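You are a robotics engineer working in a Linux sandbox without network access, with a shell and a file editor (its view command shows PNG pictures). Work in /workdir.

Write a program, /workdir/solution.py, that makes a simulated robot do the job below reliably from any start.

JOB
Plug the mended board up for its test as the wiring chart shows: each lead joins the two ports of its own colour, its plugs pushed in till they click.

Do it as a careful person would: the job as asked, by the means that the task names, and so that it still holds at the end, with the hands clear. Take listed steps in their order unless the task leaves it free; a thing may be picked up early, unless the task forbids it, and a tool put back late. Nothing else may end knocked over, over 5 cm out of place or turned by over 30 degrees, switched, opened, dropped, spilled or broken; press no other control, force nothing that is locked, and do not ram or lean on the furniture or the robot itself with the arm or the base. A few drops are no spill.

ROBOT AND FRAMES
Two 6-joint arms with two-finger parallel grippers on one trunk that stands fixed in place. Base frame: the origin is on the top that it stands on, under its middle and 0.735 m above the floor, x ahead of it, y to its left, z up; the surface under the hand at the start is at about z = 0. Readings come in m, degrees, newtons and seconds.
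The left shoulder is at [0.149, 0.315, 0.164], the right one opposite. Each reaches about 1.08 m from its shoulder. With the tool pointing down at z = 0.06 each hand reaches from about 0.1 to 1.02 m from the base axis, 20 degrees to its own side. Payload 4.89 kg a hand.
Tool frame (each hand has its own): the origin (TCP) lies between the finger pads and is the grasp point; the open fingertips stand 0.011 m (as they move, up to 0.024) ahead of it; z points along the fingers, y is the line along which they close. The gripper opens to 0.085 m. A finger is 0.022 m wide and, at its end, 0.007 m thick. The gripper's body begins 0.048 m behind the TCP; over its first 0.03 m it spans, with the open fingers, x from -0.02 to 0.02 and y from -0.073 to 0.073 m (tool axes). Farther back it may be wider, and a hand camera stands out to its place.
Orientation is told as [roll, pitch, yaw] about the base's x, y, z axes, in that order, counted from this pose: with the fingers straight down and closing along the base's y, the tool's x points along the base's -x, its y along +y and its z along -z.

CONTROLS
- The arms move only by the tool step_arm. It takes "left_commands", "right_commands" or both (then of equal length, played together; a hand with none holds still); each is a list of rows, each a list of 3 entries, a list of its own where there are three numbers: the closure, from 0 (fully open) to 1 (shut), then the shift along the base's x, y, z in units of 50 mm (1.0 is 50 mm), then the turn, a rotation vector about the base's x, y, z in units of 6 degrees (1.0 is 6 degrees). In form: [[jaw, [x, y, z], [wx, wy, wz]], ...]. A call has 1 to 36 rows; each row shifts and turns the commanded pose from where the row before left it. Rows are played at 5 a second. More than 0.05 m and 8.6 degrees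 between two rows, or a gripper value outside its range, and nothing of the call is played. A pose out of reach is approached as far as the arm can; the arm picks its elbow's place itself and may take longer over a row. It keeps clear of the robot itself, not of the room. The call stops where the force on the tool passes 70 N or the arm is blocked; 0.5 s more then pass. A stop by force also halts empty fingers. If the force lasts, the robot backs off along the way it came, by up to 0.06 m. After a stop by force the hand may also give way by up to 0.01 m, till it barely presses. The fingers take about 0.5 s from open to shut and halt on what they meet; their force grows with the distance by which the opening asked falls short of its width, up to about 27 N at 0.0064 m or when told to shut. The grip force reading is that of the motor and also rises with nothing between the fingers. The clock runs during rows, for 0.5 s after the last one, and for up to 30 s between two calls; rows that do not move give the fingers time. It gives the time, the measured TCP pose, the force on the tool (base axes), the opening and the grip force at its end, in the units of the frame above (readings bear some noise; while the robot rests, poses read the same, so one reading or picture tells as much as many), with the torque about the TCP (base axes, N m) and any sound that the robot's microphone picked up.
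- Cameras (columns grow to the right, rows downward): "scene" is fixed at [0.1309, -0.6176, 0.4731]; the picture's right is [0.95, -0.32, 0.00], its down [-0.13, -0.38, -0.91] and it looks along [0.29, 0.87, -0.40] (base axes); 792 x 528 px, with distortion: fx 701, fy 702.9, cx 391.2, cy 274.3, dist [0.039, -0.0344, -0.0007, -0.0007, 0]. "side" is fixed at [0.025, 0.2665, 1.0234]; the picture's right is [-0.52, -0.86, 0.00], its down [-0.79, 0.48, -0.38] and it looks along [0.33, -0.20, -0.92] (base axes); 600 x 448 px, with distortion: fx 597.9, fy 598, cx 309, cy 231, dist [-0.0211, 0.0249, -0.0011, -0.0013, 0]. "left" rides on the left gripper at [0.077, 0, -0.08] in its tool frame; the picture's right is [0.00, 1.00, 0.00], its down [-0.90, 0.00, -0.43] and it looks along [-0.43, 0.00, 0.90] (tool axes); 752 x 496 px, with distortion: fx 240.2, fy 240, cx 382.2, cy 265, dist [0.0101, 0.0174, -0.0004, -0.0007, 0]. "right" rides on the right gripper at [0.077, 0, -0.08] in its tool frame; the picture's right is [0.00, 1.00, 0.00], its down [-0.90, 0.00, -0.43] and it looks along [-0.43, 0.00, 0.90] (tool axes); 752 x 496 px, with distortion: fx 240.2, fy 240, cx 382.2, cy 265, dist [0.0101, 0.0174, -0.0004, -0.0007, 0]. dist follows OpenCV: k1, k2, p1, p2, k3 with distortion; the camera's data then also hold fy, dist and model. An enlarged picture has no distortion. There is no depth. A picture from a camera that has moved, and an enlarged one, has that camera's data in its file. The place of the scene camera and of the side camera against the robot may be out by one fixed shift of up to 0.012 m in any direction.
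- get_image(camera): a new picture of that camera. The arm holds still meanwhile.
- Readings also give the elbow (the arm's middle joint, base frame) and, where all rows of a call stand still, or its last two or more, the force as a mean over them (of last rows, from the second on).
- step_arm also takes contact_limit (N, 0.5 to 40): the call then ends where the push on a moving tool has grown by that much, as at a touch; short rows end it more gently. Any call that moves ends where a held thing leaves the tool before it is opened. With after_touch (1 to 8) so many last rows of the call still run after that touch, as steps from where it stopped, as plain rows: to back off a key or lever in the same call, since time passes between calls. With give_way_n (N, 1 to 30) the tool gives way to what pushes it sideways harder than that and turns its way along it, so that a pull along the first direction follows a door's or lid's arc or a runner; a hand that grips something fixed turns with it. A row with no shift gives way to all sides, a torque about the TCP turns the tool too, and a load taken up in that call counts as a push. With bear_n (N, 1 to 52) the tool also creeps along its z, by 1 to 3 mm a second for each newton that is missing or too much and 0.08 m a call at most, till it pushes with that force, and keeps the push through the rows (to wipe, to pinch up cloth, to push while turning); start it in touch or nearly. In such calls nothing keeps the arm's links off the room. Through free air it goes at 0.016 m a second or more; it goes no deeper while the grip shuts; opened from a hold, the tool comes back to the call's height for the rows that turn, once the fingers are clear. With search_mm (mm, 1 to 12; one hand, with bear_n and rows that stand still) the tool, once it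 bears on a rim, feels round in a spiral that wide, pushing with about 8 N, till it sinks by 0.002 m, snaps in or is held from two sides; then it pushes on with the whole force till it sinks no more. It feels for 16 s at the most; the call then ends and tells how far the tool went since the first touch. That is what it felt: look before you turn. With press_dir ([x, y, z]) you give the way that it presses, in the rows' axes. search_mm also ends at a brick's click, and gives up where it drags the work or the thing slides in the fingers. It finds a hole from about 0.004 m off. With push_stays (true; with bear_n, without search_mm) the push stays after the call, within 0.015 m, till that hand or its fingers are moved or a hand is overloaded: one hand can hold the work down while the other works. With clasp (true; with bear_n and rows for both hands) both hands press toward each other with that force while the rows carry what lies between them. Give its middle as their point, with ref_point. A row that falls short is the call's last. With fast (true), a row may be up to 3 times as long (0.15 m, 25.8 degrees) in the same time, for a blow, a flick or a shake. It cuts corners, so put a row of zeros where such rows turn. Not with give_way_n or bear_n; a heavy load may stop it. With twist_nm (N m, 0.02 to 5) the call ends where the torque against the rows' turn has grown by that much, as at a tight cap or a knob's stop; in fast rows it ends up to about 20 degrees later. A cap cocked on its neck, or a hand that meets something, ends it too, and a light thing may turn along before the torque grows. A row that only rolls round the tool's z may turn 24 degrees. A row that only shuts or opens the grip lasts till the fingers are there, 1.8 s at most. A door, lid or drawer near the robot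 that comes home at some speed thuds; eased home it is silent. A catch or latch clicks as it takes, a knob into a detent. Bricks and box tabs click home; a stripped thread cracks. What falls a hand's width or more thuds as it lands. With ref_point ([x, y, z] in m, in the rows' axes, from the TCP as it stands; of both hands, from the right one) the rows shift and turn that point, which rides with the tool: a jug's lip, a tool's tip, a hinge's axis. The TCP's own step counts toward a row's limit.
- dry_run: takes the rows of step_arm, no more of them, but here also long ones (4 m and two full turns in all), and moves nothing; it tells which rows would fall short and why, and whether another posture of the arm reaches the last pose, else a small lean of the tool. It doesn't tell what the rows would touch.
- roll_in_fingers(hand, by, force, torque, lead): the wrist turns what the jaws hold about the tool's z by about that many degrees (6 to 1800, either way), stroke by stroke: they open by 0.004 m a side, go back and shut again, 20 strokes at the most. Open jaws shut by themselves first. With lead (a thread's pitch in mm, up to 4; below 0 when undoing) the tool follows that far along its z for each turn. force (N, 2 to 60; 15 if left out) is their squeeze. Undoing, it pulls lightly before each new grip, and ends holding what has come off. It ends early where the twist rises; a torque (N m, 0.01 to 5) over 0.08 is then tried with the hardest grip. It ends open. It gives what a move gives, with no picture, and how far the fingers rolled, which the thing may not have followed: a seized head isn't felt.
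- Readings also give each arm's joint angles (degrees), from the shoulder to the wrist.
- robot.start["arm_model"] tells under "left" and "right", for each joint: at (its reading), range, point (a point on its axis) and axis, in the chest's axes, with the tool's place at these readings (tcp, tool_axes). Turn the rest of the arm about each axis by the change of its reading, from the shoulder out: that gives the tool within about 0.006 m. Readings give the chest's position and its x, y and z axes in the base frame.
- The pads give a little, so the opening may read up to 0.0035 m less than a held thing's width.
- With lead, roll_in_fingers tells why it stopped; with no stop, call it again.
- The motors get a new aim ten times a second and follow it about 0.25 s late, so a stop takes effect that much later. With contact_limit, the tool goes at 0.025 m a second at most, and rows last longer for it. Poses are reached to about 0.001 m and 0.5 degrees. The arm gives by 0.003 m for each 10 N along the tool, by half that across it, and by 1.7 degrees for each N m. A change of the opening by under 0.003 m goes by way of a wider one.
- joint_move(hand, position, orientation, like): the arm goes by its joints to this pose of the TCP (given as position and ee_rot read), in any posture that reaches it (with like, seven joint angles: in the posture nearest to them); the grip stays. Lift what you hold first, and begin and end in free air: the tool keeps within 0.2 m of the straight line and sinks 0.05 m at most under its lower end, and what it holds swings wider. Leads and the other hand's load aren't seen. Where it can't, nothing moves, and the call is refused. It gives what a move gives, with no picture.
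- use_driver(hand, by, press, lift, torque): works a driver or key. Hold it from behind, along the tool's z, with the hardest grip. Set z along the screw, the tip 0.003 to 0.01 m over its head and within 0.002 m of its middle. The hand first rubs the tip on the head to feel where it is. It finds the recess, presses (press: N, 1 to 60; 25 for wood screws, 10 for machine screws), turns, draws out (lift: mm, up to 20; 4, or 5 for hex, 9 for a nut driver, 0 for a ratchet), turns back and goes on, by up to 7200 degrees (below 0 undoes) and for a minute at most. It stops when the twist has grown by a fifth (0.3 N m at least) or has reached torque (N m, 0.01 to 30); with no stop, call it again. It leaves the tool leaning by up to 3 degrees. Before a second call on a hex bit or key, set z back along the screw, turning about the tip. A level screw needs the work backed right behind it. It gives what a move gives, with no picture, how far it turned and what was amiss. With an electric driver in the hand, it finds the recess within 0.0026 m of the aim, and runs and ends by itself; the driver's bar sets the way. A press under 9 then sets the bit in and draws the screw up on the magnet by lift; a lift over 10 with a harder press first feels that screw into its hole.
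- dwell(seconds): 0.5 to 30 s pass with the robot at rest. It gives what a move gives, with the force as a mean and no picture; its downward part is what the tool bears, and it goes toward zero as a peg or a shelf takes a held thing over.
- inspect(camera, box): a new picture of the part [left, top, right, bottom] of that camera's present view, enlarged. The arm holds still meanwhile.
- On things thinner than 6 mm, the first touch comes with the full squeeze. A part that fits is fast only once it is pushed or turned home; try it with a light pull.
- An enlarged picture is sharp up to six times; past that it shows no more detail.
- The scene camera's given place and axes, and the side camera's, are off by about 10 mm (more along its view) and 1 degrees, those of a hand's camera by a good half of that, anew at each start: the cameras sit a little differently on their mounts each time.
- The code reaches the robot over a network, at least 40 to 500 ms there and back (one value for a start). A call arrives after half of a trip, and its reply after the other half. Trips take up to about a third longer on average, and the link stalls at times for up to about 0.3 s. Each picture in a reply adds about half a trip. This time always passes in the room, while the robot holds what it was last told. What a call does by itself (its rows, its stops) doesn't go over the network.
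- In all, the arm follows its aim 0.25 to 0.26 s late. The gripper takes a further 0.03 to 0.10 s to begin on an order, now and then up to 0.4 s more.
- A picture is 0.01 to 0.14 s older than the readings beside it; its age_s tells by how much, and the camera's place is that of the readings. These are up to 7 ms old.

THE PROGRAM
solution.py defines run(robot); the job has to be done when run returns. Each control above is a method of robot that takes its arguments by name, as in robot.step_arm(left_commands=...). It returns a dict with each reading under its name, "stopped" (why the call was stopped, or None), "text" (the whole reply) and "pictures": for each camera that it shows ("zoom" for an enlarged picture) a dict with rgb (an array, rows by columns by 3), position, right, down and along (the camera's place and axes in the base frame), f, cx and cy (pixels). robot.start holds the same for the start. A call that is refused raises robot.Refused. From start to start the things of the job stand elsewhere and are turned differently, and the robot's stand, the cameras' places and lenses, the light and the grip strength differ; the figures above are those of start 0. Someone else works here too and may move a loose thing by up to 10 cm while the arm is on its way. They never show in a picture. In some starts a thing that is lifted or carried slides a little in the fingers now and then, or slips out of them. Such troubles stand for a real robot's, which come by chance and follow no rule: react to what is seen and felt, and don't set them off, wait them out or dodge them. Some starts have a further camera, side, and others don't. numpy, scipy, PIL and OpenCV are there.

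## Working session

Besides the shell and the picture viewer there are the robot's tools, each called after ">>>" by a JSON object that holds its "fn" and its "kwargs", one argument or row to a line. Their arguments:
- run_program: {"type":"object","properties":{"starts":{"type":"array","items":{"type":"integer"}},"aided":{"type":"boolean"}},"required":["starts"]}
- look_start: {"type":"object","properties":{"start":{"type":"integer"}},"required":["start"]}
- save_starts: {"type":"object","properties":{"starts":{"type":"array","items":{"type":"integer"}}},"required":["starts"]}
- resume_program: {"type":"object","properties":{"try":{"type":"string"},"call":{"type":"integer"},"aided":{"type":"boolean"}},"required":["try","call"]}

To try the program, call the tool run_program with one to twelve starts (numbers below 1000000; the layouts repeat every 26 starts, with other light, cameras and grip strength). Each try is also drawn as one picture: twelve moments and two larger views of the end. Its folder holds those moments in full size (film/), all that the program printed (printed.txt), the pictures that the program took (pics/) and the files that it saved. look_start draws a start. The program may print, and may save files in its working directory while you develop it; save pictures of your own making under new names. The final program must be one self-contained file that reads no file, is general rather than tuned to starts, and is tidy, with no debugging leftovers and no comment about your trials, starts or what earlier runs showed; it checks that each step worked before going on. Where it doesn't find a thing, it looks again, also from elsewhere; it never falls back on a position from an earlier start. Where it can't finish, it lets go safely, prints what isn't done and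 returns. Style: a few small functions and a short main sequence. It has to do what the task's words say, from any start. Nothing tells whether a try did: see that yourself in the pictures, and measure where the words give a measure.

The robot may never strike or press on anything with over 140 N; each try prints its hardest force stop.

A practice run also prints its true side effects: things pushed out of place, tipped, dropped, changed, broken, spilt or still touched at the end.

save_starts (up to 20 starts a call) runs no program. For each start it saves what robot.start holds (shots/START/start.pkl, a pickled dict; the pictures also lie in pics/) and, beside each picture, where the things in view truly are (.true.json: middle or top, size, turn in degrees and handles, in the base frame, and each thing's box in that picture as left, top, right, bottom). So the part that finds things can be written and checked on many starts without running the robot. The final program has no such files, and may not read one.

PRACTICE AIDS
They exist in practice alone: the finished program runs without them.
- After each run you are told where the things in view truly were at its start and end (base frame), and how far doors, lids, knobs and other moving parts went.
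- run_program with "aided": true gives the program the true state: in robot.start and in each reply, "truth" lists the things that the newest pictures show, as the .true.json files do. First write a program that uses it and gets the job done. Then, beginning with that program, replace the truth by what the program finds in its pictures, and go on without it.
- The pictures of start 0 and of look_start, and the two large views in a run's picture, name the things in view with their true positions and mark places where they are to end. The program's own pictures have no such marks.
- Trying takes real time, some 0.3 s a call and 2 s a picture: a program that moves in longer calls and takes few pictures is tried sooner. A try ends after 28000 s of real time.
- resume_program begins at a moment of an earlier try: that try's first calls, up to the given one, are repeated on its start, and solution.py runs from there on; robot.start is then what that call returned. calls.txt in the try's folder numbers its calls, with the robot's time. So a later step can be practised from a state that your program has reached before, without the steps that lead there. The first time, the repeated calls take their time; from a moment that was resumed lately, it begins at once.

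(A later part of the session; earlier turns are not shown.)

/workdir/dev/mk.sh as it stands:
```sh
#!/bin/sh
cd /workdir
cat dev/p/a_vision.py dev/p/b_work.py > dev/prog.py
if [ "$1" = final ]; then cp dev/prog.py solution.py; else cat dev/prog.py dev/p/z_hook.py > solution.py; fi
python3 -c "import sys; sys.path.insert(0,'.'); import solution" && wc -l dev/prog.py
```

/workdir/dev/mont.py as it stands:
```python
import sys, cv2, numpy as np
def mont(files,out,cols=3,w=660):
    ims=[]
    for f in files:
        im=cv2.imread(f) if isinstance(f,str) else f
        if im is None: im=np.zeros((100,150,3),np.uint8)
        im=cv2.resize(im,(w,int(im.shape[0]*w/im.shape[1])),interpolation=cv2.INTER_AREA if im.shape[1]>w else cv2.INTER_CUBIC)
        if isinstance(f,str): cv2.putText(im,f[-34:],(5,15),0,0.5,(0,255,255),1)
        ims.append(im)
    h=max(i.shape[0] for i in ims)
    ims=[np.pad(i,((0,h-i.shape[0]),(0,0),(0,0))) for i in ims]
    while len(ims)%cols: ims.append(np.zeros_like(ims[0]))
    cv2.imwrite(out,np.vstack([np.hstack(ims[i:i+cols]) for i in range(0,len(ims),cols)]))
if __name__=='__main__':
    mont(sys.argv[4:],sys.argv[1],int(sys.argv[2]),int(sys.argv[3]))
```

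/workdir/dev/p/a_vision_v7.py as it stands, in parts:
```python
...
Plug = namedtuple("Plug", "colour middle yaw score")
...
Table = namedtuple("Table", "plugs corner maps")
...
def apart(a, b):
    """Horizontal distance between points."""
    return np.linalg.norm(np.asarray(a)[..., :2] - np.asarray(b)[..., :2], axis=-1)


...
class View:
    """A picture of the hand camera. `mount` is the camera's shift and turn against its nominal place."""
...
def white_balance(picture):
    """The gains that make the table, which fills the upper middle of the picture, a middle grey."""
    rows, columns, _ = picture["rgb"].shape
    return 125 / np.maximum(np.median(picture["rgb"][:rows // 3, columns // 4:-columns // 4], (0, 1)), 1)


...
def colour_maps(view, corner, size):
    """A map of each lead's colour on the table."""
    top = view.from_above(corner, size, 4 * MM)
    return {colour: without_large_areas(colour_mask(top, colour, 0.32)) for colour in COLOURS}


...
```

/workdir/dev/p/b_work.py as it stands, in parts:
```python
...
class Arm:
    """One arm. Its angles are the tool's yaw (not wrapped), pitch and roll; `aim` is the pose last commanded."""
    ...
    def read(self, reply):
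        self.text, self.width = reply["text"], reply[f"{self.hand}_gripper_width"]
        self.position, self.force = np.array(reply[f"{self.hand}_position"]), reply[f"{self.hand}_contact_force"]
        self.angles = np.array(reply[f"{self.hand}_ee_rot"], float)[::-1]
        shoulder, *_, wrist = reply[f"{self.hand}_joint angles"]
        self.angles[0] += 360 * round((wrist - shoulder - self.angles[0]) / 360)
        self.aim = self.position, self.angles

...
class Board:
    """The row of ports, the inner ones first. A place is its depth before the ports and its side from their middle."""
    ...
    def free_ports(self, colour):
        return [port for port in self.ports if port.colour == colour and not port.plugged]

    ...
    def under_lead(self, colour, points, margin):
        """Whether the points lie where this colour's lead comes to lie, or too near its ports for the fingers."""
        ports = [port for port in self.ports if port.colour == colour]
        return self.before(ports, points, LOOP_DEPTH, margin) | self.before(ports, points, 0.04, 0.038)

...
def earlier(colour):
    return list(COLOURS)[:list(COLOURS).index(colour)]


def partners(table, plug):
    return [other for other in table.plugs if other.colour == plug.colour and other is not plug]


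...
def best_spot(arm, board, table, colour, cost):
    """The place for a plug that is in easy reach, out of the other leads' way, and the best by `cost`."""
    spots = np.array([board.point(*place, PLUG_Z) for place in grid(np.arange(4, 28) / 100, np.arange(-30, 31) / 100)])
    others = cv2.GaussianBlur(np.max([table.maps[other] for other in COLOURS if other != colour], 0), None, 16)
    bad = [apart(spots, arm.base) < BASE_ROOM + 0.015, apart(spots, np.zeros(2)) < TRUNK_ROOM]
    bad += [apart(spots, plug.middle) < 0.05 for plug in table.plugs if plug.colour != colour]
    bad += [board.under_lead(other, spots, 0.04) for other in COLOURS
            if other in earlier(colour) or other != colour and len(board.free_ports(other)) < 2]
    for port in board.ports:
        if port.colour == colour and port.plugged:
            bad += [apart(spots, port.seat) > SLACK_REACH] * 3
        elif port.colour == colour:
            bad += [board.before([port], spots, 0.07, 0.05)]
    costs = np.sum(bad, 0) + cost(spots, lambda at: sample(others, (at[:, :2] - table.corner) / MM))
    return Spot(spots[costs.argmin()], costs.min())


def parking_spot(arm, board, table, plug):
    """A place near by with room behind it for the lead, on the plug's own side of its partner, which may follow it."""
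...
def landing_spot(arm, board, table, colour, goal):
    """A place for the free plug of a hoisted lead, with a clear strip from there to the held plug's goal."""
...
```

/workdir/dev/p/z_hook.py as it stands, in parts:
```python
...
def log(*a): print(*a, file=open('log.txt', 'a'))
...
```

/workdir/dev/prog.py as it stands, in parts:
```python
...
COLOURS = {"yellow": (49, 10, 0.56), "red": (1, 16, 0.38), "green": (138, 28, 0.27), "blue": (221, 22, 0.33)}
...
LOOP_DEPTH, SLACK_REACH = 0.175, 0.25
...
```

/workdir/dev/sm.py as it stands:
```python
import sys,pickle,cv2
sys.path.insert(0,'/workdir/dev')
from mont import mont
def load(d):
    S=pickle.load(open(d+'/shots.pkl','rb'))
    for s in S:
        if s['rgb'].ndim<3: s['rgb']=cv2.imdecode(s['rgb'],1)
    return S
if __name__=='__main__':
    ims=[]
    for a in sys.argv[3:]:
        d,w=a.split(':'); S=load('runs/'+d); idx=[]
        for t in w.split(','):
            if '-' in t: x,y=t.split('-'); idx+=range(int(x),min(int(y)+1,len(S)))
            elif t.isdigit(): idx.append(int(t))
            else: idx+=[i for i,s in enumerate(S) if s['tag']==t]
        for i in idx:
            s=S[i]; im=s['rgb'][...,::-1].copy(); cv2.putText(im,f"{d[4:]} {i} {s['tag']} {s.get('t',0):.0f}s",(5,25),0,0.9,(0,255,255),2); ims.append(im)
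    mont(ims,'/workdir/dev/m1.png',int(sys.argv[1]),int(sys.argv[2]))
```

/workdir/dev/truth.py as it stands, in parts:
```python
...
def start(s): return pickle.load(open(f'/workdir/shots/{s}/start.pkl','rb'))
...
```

View /workdir/dev/m1.png

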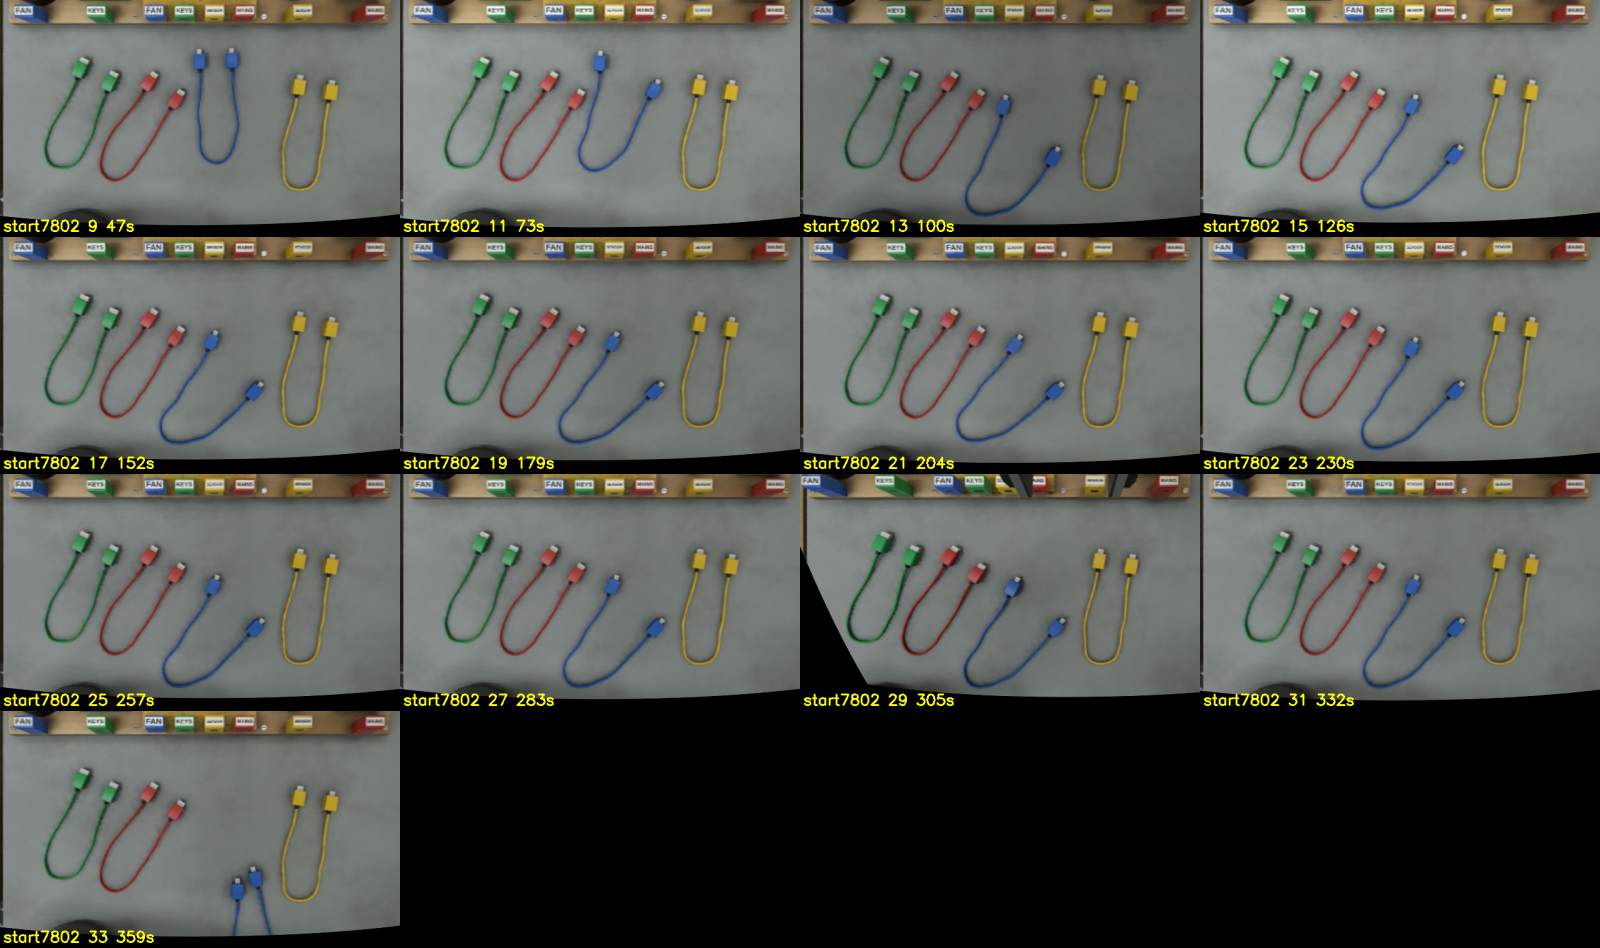

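```bash
cd /workdir; cat > dev/t_park.py <<'EOF'
import sys,pickle,cv2,glob,re,os; sys.path[:0]=['/workdir/dev','/tmp']
import numpy as np, old, prog as new
from sm import load
class R: start=pickle.load(open('/workdir/shots/1/start.pkl','rb'))
arm=new.Arm(R,'left'); COL={c[0]:c for c in new.COLOURS}
def cases(d):
    if not os.path.exists(d+'/ports.pkl') or not os.path.exists(d+'/log.txt'): return
    S=load(d); P=sorted(pickle.load(open(d+'/ports.pkl','rb')),key=lambda p:p[1][1])
    B=new.Board([p[0] for p in P],np.array([p[1]+[.021,0,0] for p in P])); first=None; port=None
    for l in open(d+'/log.txt'):
        if m:=re.match(r'  shot (\d+) survey',l): first=int(m[1]) if first is None else first
        elif l.startswith('survey'):
            plugs=[new.Plug(COL[c],np.array([float(x),float(y),.006]),float(a),float(s)) for c,x,y,a,s in re.findall(r'(\w)\((\S+?),(\S+?),(\S+?)\|(\S+?)\)',l)]
            shot,first=first,None
        elif l.startswith('next_step'):
            m=re.search(r'(\w)\((\S+?),(\S+?),.*-> (None|\[(.*?)\])',l)
            if not m: continue
            if m[4]=='None':
                s=S[shot]; v=new.View(s,s['mount'],new.white_balance(S[0])); corner=np.array([0.,B.origin[1]-.45])
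                T=new.Table(plugs,corner,new.colour_maps(v,corner,(int(B.origin[0]/.001)-10,900)))
                yield shot,B,T,min(plugs,key=lambda p:new.apart(p.middle,[float(m[2]),float(m[3])]))
            else: port=min(B.ports,key=lambda p:abs(p.seat[1]-float(m[5].split()[1])))
        elif l.startswith('plug_in') and ' OK' in l and port: port.plugged=True
n=0
for d in sorted(sum((glob.glob(f'runs/{a}*') for a in sys.argv[1:]),[])):
    for shot,B,T,p in cases(d):
        a,b=old.parking_spot(arm,B,T,p),new.parking_spot(arm,B,T,p); n+=1
        if a.cost>1 or new.apart(a.middle,b.middle)>1e-6:
            under=lambda at:any(B.free_ports(c) and B.under_lead(c,at,.018) for c in new.earlier(p.colour))
            print(d[5:],shot,p.colour[0],p.middle[:2],[q.middle[:2] for q in new.partners(T,p)],'old',a.middle[:2].round(3),round(a.cost,2),int(under(a.middle)),'new',b.middle[:2].round(3),round(b.cost,2),int(under(b.middle)),'base',round(float(new.apart(b.middle,arm.base)),3))
print(n, arm.base)
EOF
cat dev/p/a_vision_v7.py dev/p/b_work_v7.py > /tmp/old.py
python3 - <<'EOF'
s=open('/workdir/dev/p/b_work.py').read()
s=s.replace("""            if other in earlier(colour) or other != colour and len(board.free_ports(other)) < 2]
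""","""            if other in earlier(colour) or other != colour and len(board.free_ports(other)) < 2] * 2
""")
open('/workdir/dev/p/b_work.py','w').write(s)
EOF
dev/mk.sh; time python3 dev/t_park.py 03 04 2>&1 | cut -c1-220 | tail -70
```

```text
861 dev/prog.py
035_start2 11 b [0.299 0.213] [array([0.225, 0.133])] old [0.299 0.2  ] 1.02 1 new [0.219 0.21 ] 1.08 0 base 0.264
035_start2 13 b [0.298 0.199] [array([0.227, 0.131])] old [0.299 0.2  ] 1.0 1 new [0.219 0.21 ] 1.08 0 base 0.264
035_start2 15 b [0.297 0.198] [array([0.228, 0.13 ])] old [0.299 0.2  ] 1.0 1 new [0.219 0.21 ] 1.08 0 base 0.264
035_start2 17 b [0.298 0.199] [array([0.228, 0.13 ])] old [0.299 0.2  ] 1.0 1 new [0.219 0.2  ] 1.08 0 base 0.272
035_start2 19 b [0.297 0.199] [array([0.228, 0.13 ])] old [0.299 0.2  ] 1.0 1 new [0.219 0.2  ] 1.08 0 base 0.272
035_start2 21 b [0.298 0.201] [array([0.228, 0.13 ])] old [0.299 0.2  ] 1.0 1 new [0.219 0.2  ] 1.08 0 base 0.272
035_start28 11 b [0.296 0.212] [array([0.225, 0.134])] old [0.299 0.2  ] 1.02 1 new [0.219 0.21 ] 1.08 0 base 0.264
035_start28 13 b [0.297 0.199] [array([0.227, 0.131])] old [0.299 0.2  ] 1.0 1 new [0.219 0.21 ] 1.08 0 base 0.264
035_start28 15 b [0.297 0.197] [array([0.229, 0.13 ])] old [0.299 0.2  ] 1.01 1 new [0.219 0.21 ] 1.08 0 base 0.264
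035_start28 17 b [0.298 0.198] [array([0.229, 0.13 ])] old [0.299 0.2  ] 1.0 1 new [0.219 0.21 ] 1.08 0 base 0.264
036_start2 11 b [0.296 0.212] [array([0.225, 0.134])] old [0.299 0.2  ] 1.02 1 new [0.219 0.21 ] 1.08 0 base 0.264
036_start2 13 b [0.297 0.199] [array([0.228, 0.132])] old [0.299 0.2  ] 1.01 1 new [0.219 0.21 ] 1.08 0 base 0.264
036_start2 15 b [0.298 0.2  ] [array([0.229, 0.132])] old [0.299 0.2  ] 1.0 1 new [0.219 0.21 ] 1.08 0 base 0.264
036_start2 17 b [0.296 0.198] [array([0.229, 0.131])] old [0.299 0.2  ] 1.01 1 new [0.219 0.21 ] 1.08 0 base 0.264
036_start2 19 b [0.297 0.198] [array([0.229, 0.131])] old [0.299 0.2  ] 1.01 1 new [0.219 0.21 ] 1.08 0 base 0.264
036_start2 21 b [0.298 0.202] [array([0.229, 0.131])] old [0.299 0.2  ] 1.0 1 new [0.219 0.21 ] 1.08 0 base 0.264
036_start2 23 b [0.297 0.2  ] [array([0.229, 0.131])] old [0.299 0.2  ] 1.0 1 new [0.219 0.21 ] 1.08 0 base 0.264
036_start2 25 b [0.298 0.201] [array([0.229, 0.131])] old [0.299 0.2  ] 1.0 1 new [0.219 0.21 ] 1.08 0 base 0.264
036_start2 27 b [0.298 0.199] [array([0.229, 0.13 ])] old [0.299 0.2  ] 1.0 1 new [0.219 0.2  ] 1.08 0 base 0.272
037_start2 11 b [0.3   0.212] [array([0.225, 0.133])] old [0.299 0.2  ] 1.02 1 new [0.219 0.21 ] 1.08 0 base 0.264
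037_start2 13 b [0.298 0.199] [array([0.228, 0.131])] old [0.299 0.2  ] 1.0 1 new [0.219 0.21 ] 1.08 0 base 0.264
037_start2 15 b [0.297 0.199] [array([0.228, 0.13 ])] old [0.299 0.2  ] 1.0 1 new [0.219 0.2  ] 1.08 0 base 0.272
037_start2 17 b [0.298 0.201] [array([0.228, 0.13 ])] old [0.299 0.2  ] 1.0 1 new [0.219 0.2  ] 1.08 0 base 0.272
037_start2 19 b [0.297 0.197] [array([0.228, 0.13 ])] old [0.299 0.2  ] 1.01 1 new [0.219 0.21 ] 1.08 0 base 0.264
037_start2 21 b [0.297 0.198] [array([0.228, 0.13 ])] old [0.299 0.2  ] 1.0 1 new [0.219 0.21 ] 1.08 0 base 0.264
037_start2 23 b [0.297 0.199] [array([0.228, 0.13 ])] old [0.299 0.2  ] 1.0 1 new [0.219 0.2  ] 1.08 0 base 0.272
037_start2 25 b [0.297 0.199] [array([0.228, 0.13 ])] old [0.299 0.2  ] 1.0 1 new [0.219 0.2  ] 1.08 0 base 0.272
037_start2 27 b [0.297 0.201] [array([0.228, 0.13 ])] old [0.299 0.2  ] 1.0 1 new [0.219 0.2  ] 1.08 0 base 0.272
037_start28 11 b [0.297 0.212] [array([0.224, 0.133])] old [0.299 0.199] 1.02 1 new [0.219 0.209] 1.08 0 base 0.264
037_start28 13 b [0.298 0.198] [array([0.228, 0.13 ])] old [0.299 0.199] 1.0 1 new [0.219 0.209] 1.08 0 base 0.264
037_start28 15 b [0.297 0.197] [array([0.229, 0.13 ])] old [0.299 0.199] 1.01 1 new [0.219 0.209] 1.08 0 base 0.264
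045_start7802 13 b [0.305 0.214] [array([0.223, 0.134])] old [0.308 0.2  ] 1.02 1 new [0.218 0.21 ] 1.09 0 base 0.263
045_start7802 15 b [0.306 0.2  ] [array([0.227, 0.132])] old [0.308 0.2  ] 1.01 1 new [0.218 0.21 ] 1.09 0 base 0.263
045_start7802 17 b [0.308 0.201] [array([0.228, 0.132])] old [0.308 0.2  ] 1.0 1 new [0.218 0.21 ] 1.09 0 base 0.263
045_start7802 19 b [0.307 0.199] [array([0.228, 0.131])] old [0.308 0.2  ] 1.0 1 new [0.218 0.21 ] 1.09 0 base 0.263
045_start7802 21 b [0.303 0.196] [array([0.228, 0.131])] old [0.298 0.2  ] 1.01 1 new [0.218 0.21 ] 1.09 0 base 0.263
045_start7802 23 b [0.297 0.201] [array([0.229, 0.131])] old [0.298 0.2  ] 1.0 1 new [0.218 0.21 ] 1.08 0 base 0.263
286 [0.06 0.42 0.  ]
real	2m23.090s
user	2m46.038s
sys	0m5.790s
```

```bash
cd /workdir; python3 - <<'EOF'
s=open('/workdir/dev/p/b_work.py').read()
old="""    bad += [board.under_lead(other, spots, 0.04) for other in COLOURS
            if other in earlier(colour) or other != colour and len(board.free_ports(other)) < 2] * 2
"""
assert old in s
s=s.replace(old,"""    bad += [2 * board.under_lead(other, spots, 0.04) for other in COLOURS
            if other in earlier(colour) or other != colour and len(board.free_ports(other)) < 2]
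""")
old="""            bad += [apart(spots, port.seat) > SLACK_REACH] * 3
"""
assert old in s
s=s.replace(old,"""            bad += [3 * (apart(spots, port.seat) > SLACK_REACH)]
""")
open('/workdir/dev/p/b_work.py','w').write(s)
EOF
dev/mk.sh; diff dev/p/b_work_v7.py dev/p/b_work.py
cat > dev/t_land.py <<'EOF'
import sys,pickle,cv2,glob,re,os; sys.path[:0]=['/workdir/dev','/tmp']
import numpy as np, old, prog as new
from sm import load
class R: start=pickle.load(open('/workdir/shots/1/start.pkl','rb'))
arm=new.Arm(R,'left'); COL={c[0]:c for c in new.COLOURS}
def cases(d):
    if not os.path.exists(d+'/ports.pkl') or not os.path.exists(d+'/log.txt'): return
    S=load(d); P=sorted(pickle.load(open(d+'/ports.pkl','rb')),key=lambda p:p[1][1])
    B=new.Board([p[0] for p in P],np.array([p[1]+[.021,0,0] for p in P])); first=None; port=None
    for l in open(d+'/log.txt'):
        if m:=re.match(r'  shot (\d+) survey',l): first=int(m[1]) if first is None else first
        elif l.startswith('survey'):
            plugs=[new.Plug(COL[c],np.array([float(x),float(y),.006]),float(a),float(s)) for c,x,y,a,s in re.findall(r'(\w)\((\S+?),(\S+?),(\S+?)\|(\S+?)\)',l)]
            shot,first=first,None
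        elif l.startswith('next_step'):
            m=re.search(r'(\w)\((\S+?),(\S+?),.*-> (None|\[(.*?)\])',l)
            if not m: continue
            col=COL[m[1]]
            if m[4]!='None': port=min(B.ports,key=lambda p:abs(p.seat[1]-float(m[5].split()[1])))
        elif l.startswith('hoist'):
            land,goal=[np.array(x.split(),float) for x in re.findall(r'\[([-\d. e]+)\]',l)[:2]]
            s=S[shot]; v=new.View(s,s['mount'],new.white_balance(S[0])); corner=np.array([0.,B.origin[1]-.45])
            yield shot,B,new.Table(plugs,corner,new.colour_maps(v,corner,(int(B.origin[0]/.001)-10,900))),col,land,goal
        elif l.startswith('plug_in') and ' OK' in l and port: port.plugged=True
n=0
for d in sorted(sum((glob.glob(f'runs/{a}*') for a in sys.argv[1:]),[])):
    for shot,B,T,col,land,goal in cases(d):
        a,b=old.landing_spot(arm,B,T,col,goal),new.landing_spot(arm,B,T,col,goal); n+=1
        if new.apart(a.middle,b.middle)>1e-6: print(d[5:],shot,col,goal,land,a,b)
print(n)
EOF
time python3 dev/t_land.py 039 04 2>&1 | cut -c1-250 | tail -30
```

```text
861 dev/prog.py
233c233
<     bad += [board.under_lead(other, spots, 0.04) for other in COLOURS
---
>     bad += [2 * board.under_lead(other, spots, 0.04) for other in COLOURS
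237c237
<             bad += [apart(spots, port.seat) > SLACK_REACH] * 3
---
>             bad += [3 * (apart(spots, port.seat) > SLACK_REACH)]
Traceback (most recent call last):
  File "/workdir/dev/t_land.py", line 27, in <module>
    for shot,B,T,col,land,goal in cases(d):
                                  ~~~~~^^^
  File "/workdir/dev/t_land.py", line 23, in cases
    yield shot,B,new.Table(plugs,corner,new.colour_maps(v,corner,(int(B.origin[0]/.001)-10,900))),col,land,goal
                                                                                                  ^^^
UnboundLocalError: cannot access local variable 'col' where it is not associated with a value
real	0m15.355s
user	0m18.039s
sys	0m0.852s
```

```bash
cd /workdir; grep -L "^next_step.*->" runs/039*/log.txt runs/04*/log.txt | head; for d in runs/040* runs/041* runs/042*; do echo $d $(grep -c "^hoist" $d/log.txt); done | head -20; time python3 dev/t_land.py 039 043 044 045 2>&1 | cut -c1-250 | tail -30
```

```text
runs/039_start241/log.txt
runs/042_start11/log.txt
runs/042_start13/log.txt
runs/042_start17/log.txt
runs/042_start7/log.txt
runs/040*
runs/041_start241
runs/042_start11 9
runs/042_start13 13
runs/042_start17 8
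runs/042_start7 12
64grep: runs/040*/log.txt: No such file or directory
grep: runs/041_start241/log.txt: No such file or directory

real	0m35.089s
user	0m40.512s
sys	0m1.645s
```

>>> {"fn": "run_program", "kwargs": {
  "starts": [7828,7854,7880,7808,7810,7817,7818,7819,7823,7826,7827,7831]
}}

```text
start 7828: the program ran to its end; ended at 319 s after 203 calls; force stops 0; side effects: none; picture: runs/046_start7828/film.png
truly, at the start (base frame, m): blue lead middle [0.283, 0.191, 0.003]; blue plug middle [0.38, 0.22, 0.006], turned -88.0 degrees; blue plug middle [0.382, 0.168, 0.006], turned -88.0 degrees; green lead middle [0.268, 0.429, 0.003]; green plug middle [0.367, 0.412, 0.006], turned -115.0 degrees; green plug middle [0.345, 0.365, 0.006], turned -115.0 degrees; yellow lead middle [0.238, 0.05, 0.003]; yellow plug middle [0.339, 0.06, 0.006], turned -99.0 degrees; yellow plug middle [0.33, 0.009, 0.006], turned -99.0 degrees; red lead middle [0.25, 0.334, 0.003]; red plug middle [0.345, 0.302, 0.006], turned -124.0 degrees; red plug middle [0.317, 0.259, 0.006], turned -124.0 degrees; new copper stator middle [0.46, 0.765, 0.019], turned -90.0 degrees; red scrap tray middle [0.37, 0.645, 0.014], turned -90.0 degrees; burnt stator middle [0.285, 0.765, 0.019], turned -90.0 degrees; blower motor leaflet middle [0.634, 0.93, 0.133], turned -90.0 degrees
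truly, at the end (base frame, m): blue lead middle [0.359, 0.391, 0.031]; blue plug middle [0.429, 0.286, 0.032], turned -90.0 degrees; blue plug middle [0.429, 0.475, 0.032], turned -90.0 degrees; green lead middle [0.336, 0.306, 0.017]; green plug middle [0.429, 0.37, 0.032], turned -90.0 degrees; green plug middle [0.429, 0.242, 0.032], turned -90.0 degrees; yellow lead middle [0.336, 0.134, 0.017]; yellow plug middle [0.429, 0.198, 0.032], turned -90.0 degrees; yellow plug middle [0.429, 0.07, 0.032], turned -90.0 degrees; red lead middle [0.356, 0.06, 0.03]; red plug middle [0.429, -0.035, 0.032], turned -90.0 degrees; red plug middle [0.429, 0.154, 0.032], turned -90.0 degrees; wiring chart middle [0.646, 0.252, 0.133], turned -89.0 degrees; white block capacitor middle [0.375, -0.27, 0.018], turned -90.0 degrees; power board leaflet middle [0.599, -0.44, 0.133], turned -90.0 degrees; finned heat sink middle [0.265, -0.255, 0.02], turned -90.0 degrees
All four leads are plugged in.

start 7854: the program ran to its end; ended at 330 s after 203 calls; force stops 0; side effects: none; picture: runs/046_start7854/film.png
truly, at the start (base frame, m): blue lead middle [0.283, 0.191, 0.003]; blue plug middle [0.38, 0.22, 0.006], turned -88.0 degrees; blue plug middle [0.382, 0.168, 0.006], turned -88.0 degrees; green lead middle [0.268, 0.429, 0.003]; green plug middle [0.367, 0.412, 0.006], turned -115.0 degrees; green plug middle [0.345, 0.365, 0.006], turned -115.0 degrees; yellow lead middle [0.238, 0.05, 0.003]; yellow plug middle [0.339, 0.06, 0.006], turned -99.0 degrees; yellow plug middle [0.33, 0.009, 0.006], turned -99.0 degrees; red lead middle [0.25, 0.334, 0.003]; red plug middle [0.345, 0.302, 0.006], turned -124.0 degrees; red plug middle [0.317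, 0.259, 0.006], turned -124.0 degrees; red scrap tray middle [0.37, 0.645, 0.014], turned -90.0 degrees; wiring chart middle [0.646, 0.252, 0.133], turned -89.0 degrees; new copper stator middle [0.46, 0.765, 0.019], turned -90.0 degrees; burnt stator middle [0.285, 0.765, 0.019], turned -90.0 degrees
truly, at the end (base frame, m): blue lead middle [0.359, 0.391, 0.031]; blue plug middle [0.429, 0.286, 0.032], turned -90.0 degrees; blue plug middle [0.429, 0.475, 0.032], turned -90.0 degrees; green lead middle [0.336, 0.305, 0.017]; green plug middle [0.429, 0.37, 0.032], turned -90.0 degrees; green plug middle [0.429, 0.242, 0.032], turned -90.0 degrees; yellow lead middle [0.336, 0.134, 0.016]; yellow plug middle [0.429, 0.198, 0.032], turned -90.0 degrees; yellow plug middle [0.429, 0.07, 0.032], turned -90.0 degrees; red lead middle [0.356, 0.059, 0.03]; red plug middle [0.429, -0.035, 0.032], turned -90.0 degrees; red plug middle [0.429, 0.154, 0.032], turned -89.0 degrees; wiring chart middle [0.646, 0.252, 0.133], turned -89.0 degrees; white block capacitor middle [0.375, -0.27, 0.018], turned -90.0 degrees; power board leaflet middle [0.599, -0.44, 0.133], turned -90.0 degrees; finned heat sink middle [0.265, -0.255, 0.02], turned -90.0 degrees
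All four leads are plugged in.

start 7880: the program ran to its end; ended at 307 s after 204 calls; force stops 0; side effects: none; picture: runs/046_start7880/film.png
truly, at the start (base frame, m): blue lead middle [0.283, 0.191, 0.003]; blue plug middle [0.38, 0.22, 0.006], turned -88.0 degrees; blue plug middle [0.382, 0.168, 0.006], turned -88.0 degrees; green lead middle [0.268, 0.429, 0.003]; green plug middle [0.367, 0.412, 0.006], turned -115.0 degrees; green plug middle [0.345, 0.365, 0.006], turned -115.0 degrees; yellow lead middle [0.238, 0.05, 0.003]; yellow plug middle [0.339, 0.06, 0.006], turned -99.0 degrees; yellow plug middle [0.33, 0.009, 0.006], turned -99.0 degrees; red lead middle [0.25, 0.334, 0.003]; red plug middle [0.345, 0.302, 0.006], turned -124.0 degrees; red plug middle [0.317, 0.259, 0.006], turned -124.0 degrees; red scrap tray middle [0.37, 0.645, 0.014], turned -90.0 degrees; new copper stator middle [0.46, 0.765, 0.019], turned -90.0 degrees; burnt stator middle [0.285, 0.765, 0.019], turned -90.0 degrees; blue relay middle [0.375, -0.2, 0.014], turned -90.0 degrees
truly, at the end (base frame, m): blue lead middle [0.361, 0.394, 0.031]; blue plug middle [0.429, 0.286, 0.032], turned -91.0 degrees; blue plug middle [0.429, 0.475, 0.032], turned -90.0 degrees; green lead middle [0.336, 0.306, 0.017]; green plug middle [0.429, 0.37, 0.032], turned -90.0 degrees; green plug middle [0.429, 0.242, 0.032], turned -90.0 degrees; yellow lead middle [0.336, 0.134, 0.017]; yellow plug middle [0.429, 0.198, 0.032], turned -89.0 degrees; yellow plug middle [0.429, 0.07, 0.032], turned -90.0 degrees; red lead middle [0.356, 0.06, 0.03]; red plug middle [0.429, -0.035, 0.032], turned -90.0 degrees; red plug middle [0.429, 0.154, 0.032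], turned -90.0 degrees; wiring chart middle [0.646, 0.252, 0.133], turned -89.0 degrees; white block capacitor middle [0.375, -0.27, 0.018], turned -90.0 degrees; power board leaflet middle [0.599, -0.44, 0.133], turned -90.0 degrees; finned heat sink middle [0.265, -0.255, 0.02], turned -90.0 degrees
All four leads are plugged in.

start 7808: the program ran to its end; ended at 480 s after 235 calls; force stops 0; side effects: none; picture: runs/046_start7808/film.png
truly, at the start (base frame, m): blue lead middle [0.215, 0.103, 0.003]; blue plug middle [0.313, 0.129, 0.006], turned -90.0 degrees; blue plug middle [0.313, 0.077, 0.006], turned -90.0 degrees; green lead middle [0.26, 0.441, 0.003]; green plug middle [0.361, 0.446, 0.006], turned -103.0 degrees; green plug middle [0.35, 0.395, 0.006], turned -103.0 degrees; yellow lead middle [0.196, -0.032, 0.003]; yellow plug middle [0.287, 0.013, 0.006], turned -78.0 degrees; yellow plug middle [0.297, -0.038, 0.006], turned -78.0 degrees; red lead middle [0.249, 0.198, 0.003]; red plug middle [0.346, 0.227, 0.006], turned -88.0 degrees; red plug middle [0.348, 0.175, 0.006], turned -88.0 degrees; wiring chart middle [0.598, 0.147, 0.133], turned -89.0 degrees; new copper stator middle [0.41, 0.715, 0.019], turned -90.0 degrees; red scrap tray middle [0.32, 0.595, 0.014], turned -90.0 degrees; blower motor leaflet middle [0.584, 0.88, 0.133], turned -90.0 degrees
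truly, at the end (base frame, m): blue lead middle [0.308, 0.338, 0.031]; blue plug middle [0.379, 0.236, 0.032], turned -90.0 degrees; blue plug middle [0.379, 0.425, 0.032], turned -90.0 degrees; green lead middle [0.286, 0.256, 0.017]; green plug middle [0.379, 0.32, 0.032], turned -90.0 degrees; green plug middle [0.379, 0.192, 0.032], turned -90.0 degrees; yellow lead middle [0.286, 0.084, 0.016]; yellow plug middle [0.379, 0.148, 0.032], turned -90.0 degrees; yellow plug middle [0.379, 0.02, 0.032], turned -90.0 degrees; red lead middle [0.306, 0.011, 0.028]; red plug middle [0.379, -0.085, 0.032], turned -90.0 degrees; red plug middle [0.379, 0.104, 0.032], turned -90.0 degrees; wiring chart middle [0.598, 0.147, 0.133], turned -89.0 degrees; power board leaflet middle [0.549, -0.49, 0.133], turned -90.0 degrees; white block capacitor middle [0.325, -0.32, 0.018], turned -90.0 degrees; blue relay middle [0.325, -0.25, 0.014], turned -90.0 degrees
All four leads are plugged in.

start 7810: the program ran to its end; ended at 338 s after 204 calls; force stops 0; side effects: none; picture: runs/046_start7810/film.png
truly, at the start (base frame, m): blue lead middle [0.263, 0.126, 0.003]; blue plug middle [0.361, 0.152, 0.006], turned -90.0 degrees; blue plug middle [0.361, 0.1, 0.006], turned -90.0 degrees; green lead middle [0.245, 0.392, 0.003]; green plug middle [0.341, 0.424, 0.006], turned -87.0 degrees; green plug middle [0.344, 0.372, 0.006], turned -87.0 degrees; yellow lead middle [0.22, 0.013, 0.003]; yellow plug middle [0.321, 0.022, 0.006], turned -100.0 degrees; yellow plug middle [0.312, -0.029, 0.006], turned -100.0 degrees; red lead middle [0.227, 0.248, 0.003]; red plug middle [0.325, 0.223, 0.006], turned -119.0 degrees; red plug middle [0.3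, 0.178, 0.006], turned -119.0 degrees; wiring chart middle [0.593, 0.17, 0.133], turned -90.0 degrees; red scrap tray middle [0.32, 0.595, 0.014], turned -90.0 degrees; new copper stator middle [0.41, 0.715, 0.019], turned -90.0 degrees; burnt stator middle [0.235, 0.715, 0.019], turned -90.0 degrees
truly, at the end (base frame, m): blue lead middle [0.308, 0.336, 0.03]; blue plug middle [0.379, 0.236, 0.032], turned -90.0 degrees; blue plug middle [0.379, 0.425, 0.032], turned -90.0 degrees; green lead middle [0.286, 0.256, 0.016]; green plug middle [0.379, 0.32, 0.032], turned -90.0 degrees; green plug middle [0.379, 0.192, 0.032], turned -90.0 degrees; yellow lead middle [0.286, 0.084, 0.016]; yellow plug middle [0.379, 0.148, 0.032], turned -90.0 degrees; yellow plug middle [0.379, 0.02, 0.032], turned -90.0 degrees; red lead middle [0.306, 0.011, 0.029]; red plug middle [0.379, -0.085, 0.032], turned -90.0 degrees; red plug middle [0.379, 0.104, 0.032], turned -90.0 degrees; wiring chart middle [0.593, 0.17, 0.133], turned -90.0 degrees; white block capacitor middle [0.325, -0.32, 0.018], turned -90.0 degrees; power board leaflet middle [0.549, -0.49, 0.133], turned -90.0 degrees; blue relay middle [0.325, -0.25, 0.014], turned -90.0 degrees
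All four leads are plugged in.

start 7817: the program ran to its end; ended at 433 s after 218 calls; force stops 0; side effects: none; picture: runs/046_start7817/film.png
truly, at the start (base frame, m): blue lead middle [0.223, 0.207, 0.003]; blue plug middle [0.324, 0.203, 0.006], turned -107.0 degrees; blue plug middle [0.309, 0.153, 0.006], turned -107.0 degrees; green lead middle [0.253, 0.381, 0.003]; green plug middle [0.329, 0.447, 0.006], turned -64.0 degrees; green plug middle [0.352, 0.401, 0.006], turned -64.0 degrees; yellow lead middle [0.294, 0.03, 0.003]; yellow plug middle [0.382, 0.08, 0.006], turned -75.0 degrees; yellow plug middle [0.395, 0.03, 0.006], turned -75.0 degrees; red lead middle [0.294, 0.291, 0.003]; red plug middle [0.379, 0.345, 0.006], turned -73.0 degrees; red plug middle [0.395, 0.295, 0.006], turned -73.0 degrees; red scrap tray middle [0.37, 0.645, 0.014], turned -90.0 degrees; new copper stator middle [0.46, 0.765, 0.019], turned -90.0 degrees; burnt stator middle [0.285, 0.765, 0.019], turned -90.0 degrees; blue relay middle [0.375, -0.2, 0.014], turned -90.0 degrees
truly, at the end (base frame, m): blue lead middle [0.36, 0.391, 0.031]; blue plug middle [0.429, 0.286, 0.032], turned -90.0 degrees; blue plug middle [0.429, 0.475, 0.032], turned -90.0 degrees; green lead middle [0.336, 0.305, 0.017]; green plug middle [0.429, 0.37, 0.032], turned -90.0 degrees; green plug middle [0.429, 0.242, 0.032], turned -90.0 degrees; yellow lead middle [0.336, 0.134, 0.016]; yellow plug middle [0.429, 0.198, 0.032], turned -90.0 degrees; yellow plug middle [0.429, 0.07, 0.032], turned -91.0 degrees; red lead middle [0.356, 0.06, 0.03]; red plug middle [0.429, -0.035, 0.032], turned -90.0 degrees; red plug middle [0.429, 0.154, 0.032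], turned -90.0 degrees; wiring chart middle [0.646, 0.248, 0.133], turned -90.0 degrees; white block capacitor middle [0.375, -0.27, 0.018], turned -90.0 degrees; power board leaflet middle [0.599, -0.44, 0.133], turned -90.0 degrees; finned heat sink middle [0.265, -0.255, 0.02], turned -90.0 degrees
All four leads are plugged in.

start 7818: the program ran to its end; ended at 400 s after 218 calls; force stops 0; side effects: none; picture: runs/046_start7818/film.png
truly, at the start (base frame, m): blue lead middle [0.284, 0.112, 0.003]; blue plug middle [0.38, 0.142, 0.006], turned -88.0 degrees; blue plug middle [0.382, 0.09, 0.006], turned -88.0 degrees; green lead middle [0.252, 0.382, 0.003]; green plug middle [0.351, 0.362, 0.006], turned -116.0 degrees; green plug middle [0.328, 0.315, 0.006], turned -116.0 degrees; yellow lead middle [0.187, -0.036, 0.003]; yellow plug middle [0.28, 0.004, 0.006], turned -82.0 degrees; yellow plug middle [0.288, -0.048, 0.006], turned -82.0 degrees; red lead middle [0.305, 0.227, 0.003]; red plug middle [0.402, 0.254, 0.006], turned -90.0 degrees; red plug middle [0.403, 0.202, 0.006], turned -90.0 degrees; new copper stator middle [0.46, 0.715, 0.019], turned -90.0 degrees; red scrap tray middle [0.37, 0.595, 0.014], turned -90.0 degrees; burnt stator middle [0.285, 0.715, 0.019], turned -90.0 degrees; wiring chart middle [0.64, 0.144, 0.133], turned -90.0 degrees
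truly, at the end (base frame, m): blue lead middle [0.36, 0.342, 0.031]; blue plug middle [0.429, 0.236, 0.032], turned -90.0 degrees; blue plug middle [0.429, 0.425, 0.032], turned -90.0 degrees; green lead middle [0.336, 0.256, 0.017]; green plug middle [0.429, 0.32, 0.032], turned -90.0 degrees; green plug middle [0.429, 0.192, 0.032], turned -90.0 degrees; yellow lead middle [0.336, 0.083, 0.016]; yellow plug middle [0.429, 0.148, 0.032], turned -89.0 degrees; yellow plug middle [0.429, 0.02, 0.032], turned -90.0 degrees; red lead middle [0.356, 0.01, 0.029]; red plug middle [0.429, -0.085, 0.032], turned -90.0 degrees; red plug middle [0.429, 0.104, 0.032], turned -90.0 degrees; wiring chart middle [0.64, 0.144, 0.133], turned -90.0 degrees; white block capacitor middle [0.375, -0.32, 0.018], turned -90.0 degrees; finned heat sink middle [0.265, -0.305, 0.02], turned -90.0 degrees; blue parts carrier middle [0.32, -0.285, 0.005], turned -90.0 degrees
All four leads are plugged in.

start 7819: the program ran to its end; ended at 322 s after 204 calls; force stops 0; side effects: none; picture: runs/046_start7819/film.png
truly, at the start (base frame, m): blue lead middle [0.318, 0.316, 0.003]; blue plug middle [0.415, 0.352, 0.006], turned -124.0 degrees; blue plug middle [0.386, 0.308, 0.006], turned -124.0 degrees; green lead middle [0.232, 0.434, 0.003]; green plug middle [0.307, 0.501, 0.006], turned -63.0 degrees; green plug middle [0.331, 0.455, 0.006], turned -63.0 degrees; yellow lead middle [0.296, 0.083, 0.003]; yellow plug middle [0.392, 0.049, 0.006], turned -125.0 degrees; yellow plug middle [0.362, 0.006, 0.006], turned -125.0 degrees; red lead middle [0.253, 0.348, 0.003]; red plug middle [0.336, 0.405, 0.006], turned -70.0 degrees; red plug middle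 [0.353, 0.357, 0.006], turned -70.0 degrees; burnt stator middle [0.285, 0.815, 0.019], turned -90.0 degrees; blue relay middle [0.375, -0.15, 0.014], turned -90.0 degrees; round buzzer middle [0.32, -0.15, 0.011], turned -90.0 degrees; blue parts carrier middle [0.32, -0.185, 0.005], turned -90.0 degrees
truly, at the end (base frame, m): blue lead middle [0.367, 0.428, 0.032]; blue plug middle [0.429, 0.336, 0.032], turned -90.0 degrees; blue plug middle [0.429, 0.525, 0.033], turned -90.0 degrees; green lead middle [0.336, 0.356, 0.016]; green plug middle [0.429, 0.42, 0.032], turned -90.0 degrees; green plug middle [0.429, 0.292, 0.032], turned -90.0 degrees; yellow lead middle [0.336, 0.184, 0.016]; yellow plug middle [0.429, 0.248, 0.032], turned -89.0 degrees; yellow plug middle [0.429, 0.12, 0.032], turned -90.0 degrees; red lead middle [0.355, 0.109, 0.031]; red plug middle [0.429, 0.015, 0.032], turned -90.0 degrees; red plug middle [0.429, 0.204, 0.032], turned -90.0 degrees; wiring chart middle [0.646, 0.277, 0.133], turned -91.0 degrees; power board leaflet middle [0.599, -0.39, 0.133], turned -90.0 degrees; white block capacitor middle [0.375, -0.22, 0.018], turned -90.0 degrees; finned heat sink middle [0.265, -0.205, 0.02], turned -90.0 degrees
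All four leads are plugged in.

start 7823: the program ran to its end; ended at 361 s after 226 calls; force stops 0; side effects: none; picture: runs/046_start7823/film.png
truly, at the start (base frame, m): blue lead middle [0.27, 0.053, 0.003]; blue plug middle [0.344, 0.122, 0.006], turned -62.0 degrees; blue plug middle [0.369, 0.076, 0.006], turned -61.0 degrees; green lead middle [0.139, 0.289, 0.003]; green plug middle [0.219, 0.35, 0.006], turned -68.0 degrees; green plug middle [0.239, 0.302, 0.006], turned -68.0 degrees; yellow lead middle [0.225, -0.03, 0.003]; yellow plug middle [0.325, -0.047, 0.006], turned -114.0 degrees; yellow plug middle [0.303, -0.093, 0.006], turned -116.0 degrees; red lead middle [0.205, 0.239, 0.003]; red plug middle [0.311, 0.249, 0.006], turned -117.0 degrees; red plug middle [0.288, 0.203, 0.006], turned -117.0 degrees; new copper stator middle [0.41, 0.715, 0.019], turned -90.0 degrees; red scrap tray middle [0.32, 0.595, 0.014], turned -90.0 degrees; wiring chart middle [0.597, 0.168, 0.133], turned -89.0 degrees; blower motor leaflet middle [0.584, 0.88, 0.133], turned -90.0 degrees
truly, at the end (base frame, m): blue lead middle [0.306, 0.333, 0.031]; blue plug middle [0.379, 0.236, 0.032], turned -90.0 degrees; blue plug middle [0.379, 0.425, 0.032], turned -90.0 degrees; green lead middle [0.286, 0.256, 0.016]; green plug middle [0.379, 0.32, 0.032], turned -90.0 degrees; green plug middle [0.379, 0.192, 0.032], turned -90.0 degrees; yellow lead middle [0.286, 0.084, 0.017]; yellow plug middle [0.379, 0.148, 0.032], turned -90.0 degrees; yellow plug middle [0.379, 0.02, 0.032], turned -90.0 degrees; red lead middle [0.309, 0.001, 0.033]; red plug middle [0.379, -0.085, 0.032], turned -90.0 degrees; red plug middle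 [0.379, 0.104, 0.032], turned -90.0 degrees; wiring chart middle [0.597, 0.168, 0.133], turned -89.0 degrees; power board leaflet middle [0.549, -0.49, 0.133], turned -90.0 degrees; white block capacitor middle [0.325, -0.32, 0.018], turned -90.0 degrees; blue relay middle [0.325, -0.25, 0.014], turned -90.0 degrees
All four leads are plugged in.

start 7826: the program ran to its end; ended at 410 s after 226 calls; force stops 0; side effects: none; picture: runs/046_start7826/film.png
truly, at the start (base frame, m): blue lead middle [0.258, 0.0, 0.003]; blue plug middle [0.348, 0.046, 0.006], turned -78.0 degrees; blue plug middle [0.359, -0.005, 0.006], turned -78.0 degrees; green lead middle [0.154, 0.295, 0.003]; green plug middle [0.234, 0.358, 0.006], turned -67.0 degrees; green plug middle [0.254, 0.31, 0.006], turned -67.0 degrees; yellow lead middle [0.246, -0.086, 0.003]; yellow plug middle [0.341, -0.051, 0.006], turned -85.0 degrees; yellow plug middle [0.346, -0.103, 0.006], turned -85.0 degrees; red lead middle [0.218, 0.211, 0.003]; red plug middle [0.312, 0.249, 0.006], turned -83.0 degrees; red plug middle [0.319, 0.198, 0.006], turned -83.0 degrees; new copper stator middle [0.41, 0.715, 0.019], turned -90.0 degrees; red scrap tray middle [0.32, 0.595, 0.014], turned -90.0 degrees; burnt stator middle [0.235, 0.715, 0.019], turned -90.0 degrees; wiring chart middle [0.591, 0.166, 0.133], turned -90.0 degrees
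truly, at the end (base frame, m): blue lead middle [0.306, 0.333, 0.032]; blue plug middle [0.379, 0.236, 0.032], turned -90.0 degrees; blue plug middle [0.379, 0.425, 0.032], turned -90.0 degrees; green lead middle [0.286, 0.255, 0.016]; green plug middle [0.379, 0.32, 0.032], turned -90.0 degrees; green plug middle [0.379, 0.192, 0.032], turned -90.0 degrees; yellow lead middle [0.286, 0.084, 0.016]; yellow plug middle [0.379, 0.148, 0.032], turned -90.0 degrees; yellow plug middle [0.379, 0.02, 0.032], turned -90.0 degrees; red lead middle [0.306, 0.01, 0.03]; red plug middle [0.379, -0.085, 0.032], turned -90.0 degrees; red plug middle [0.379, 0.104, 0.032], turned -90.0 degrees; wiring chart middle [0.591, 0.166, 0.133], turned -90.0 degrees; white block capacitor middle [0.325, -0.32, 0.018], turned -90.0 degrees; power board leaflet middle [0.549, -0.49, 0.133], turned -90.0 degrees; finned heat sink middle [0.215, -0.305, 0.02], turned -90.0 degrees
All four leads are plugged in.

start 7827: the program ran to its end; ended at 367 s after 234 calls; force stops 0; side effects: none; picture: runs/046_start7827/film.png
truly, at the start (base frame, m): blue lead middle [0.271, 0.096, 0.003]; blue plug middle [0.367, 0.126, 0.006], turned -87.0 degrees; blue plug middle [0.37, 0.074, 0.006], turned -87.0 degrees; green lead middle [0.223, 0.346, 0.003]; green plug middle [0.298, 0.414, 0.006], turned -63.0 degrees; green plug middle [0.322, 0.368, 0.006], turned -62.0 degrees; yellow lead middle [0.301, -0.13, 0.003]; yellow plug middle [0.389, -0.081, 0.006], turned -76.0 degrees; yellow plug middle [0.402, -0.132, 0.006], turned -76.0 degrees; red lead middle [0.294, 0.212, 0.003]; red plug middle [0.394, 0.221, 0.006], turned -99.0 degrees; red plug middle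 [0.386, 0.17, 0.006], turned -99.0 degrees; wiring chart middle [0.649, 0.153, 0.133], turned -90.0 degrees; red scrap tray middle [0.37, 0.595, 0.014], turned -90.0 degrees; new copper stator middle [0.46, 0.715, 0.019], turned -90.0 degrees; burnt stator middle [0.285, 0.715, 0.019], turned -90.0 degrees
truly, at the end (base frame, m): blue lead middle [0.359, 0.339, 0.031]; blue plug middle [0.429, 0.236, 0.032], turned -90.0 degrees; blue plug middle [0.429, 0.425, 0.033], turned -90.0 degrees; green lead middle [0.336, 0.256, 0.016]; green plug middle [0.429, 0.32, 0.032], turned -90.0 degrees; green plug middle [0.429, 0.192, 0.032], turned -90.0 degrees; yellow lead middle [0.336, 0.084, 0.016]; yellow plug middle [0.429, 0.148, 0.032], turned -90.0 degrees; yellow plug middle [0.429, 0.02, 0.032], turned -90.0 degrees; red lead middle [0.356, 0.011, 0.029]; red plug middle [0.429, -0.085, 0.032], turned -90.0 degrees; red plug middle [0.429, 0.104, 0.032], turned -90.0 degrees; wiring chart middle [0.649, 0.153, 0.133], turned -90.0 degrees; white block capacitor middle [0.375, -0.32, 0.018], turned -90.0 degrees; finned heat sink middle [0.265, -0.305, 0.02], turned -90.0 degrees; blue parts carrier middle [0.32, -0.285, 0.005], turned -90.0 degrees
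All four leads are plugged in.

start 7831: the program ran to its end; ended at 335 s after 219 calls; force stops 0; side effects: none; picture: runs/046_start7831/film.png
truly, at the start (base frame, m): blue lead middle [0.274, 0.069, 0.003]; blue plug middle [0.37, 0.112, 0.006], turned -78.0 degrees; blue plug middle [0.369, 0.064, 0.006], turned -74.0 degrees; green lead middle [0.234, 0.319, 0.004]; green plug middle [0.325, 0.352, 0.006], turned -86.0 degrees; green plug middle [0.336, 0.307, 0.006], turned -86.0 degrees; yellow lead middle [0.303, -0.022, 0.003]; yellow plug middle [0.401, -0.003, 0.006], turned -95.0 degrees; yellow plug middle [0.4, -0.052, 0.006], turned -95.0 degrees; red lead middle [0.291, 0.258, 0.003]; red plug middle [0.391, 0.259, 0.006], turned -106.0 degrees; red plug middle [0.38, 0.208, 0.006], turned -105.0 degrees; wiring chart middle [0.645, 0.166, 0.133], turned -88.0 degrees; new copper stator middle [0.46, 0.715, 0.019], turned -90.0 degrees; red scrap tray middle [0.37, 0.595, 0.014], turned -90.0 degrees; burnt stator middle [0.285, 0.715, 0.019], turned -90.0 degrees
truly, at the end (base frame, m): blue lead middle [0.359, 0.34, 0.031]; blue plug middle [0.429, 0.236, 0.032], turned -90.0 degrees; blue plug middle [0.429, 0.425, 0.032], turned -90.0 degrees; green lead middle [0.336, 0.255, 0.016]; green plug middle [0.429, 0.32, 0.032], turned -90.0 degrees; green plug middle [0.429, 0.192, 0.032], turned -90.0 degrees; yellow lead middle [0.336, 0.084, 0.016]; yellow plug middle [0.429, 0.148, 0.032], turned -90.0 degrees; yellow plug middle [0.429, 0.02, 0.032], turned -90.0 degrees; red lead middle [0.356, 0.01, 0.029]; red plug middle [0.429, -0.085, 0.032], turned -90.0 degrees; red plug middle [0.429, 0.104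, 0.032], turned -90.0 degrees; wiring chart middle [0.645, 0.166, 0.133], turned -88.0 degrees; white block capacitor middle [0.375, -0.32, 0.018], turned -90.0 degrees; finned heat sink middle [0.265, -0.305, 0.02], turned -90.0 degrees; blue parts carrier middle [0.32, -0.285, 0.005], turned -90.0 degrees
All four leads are plugged in.
```

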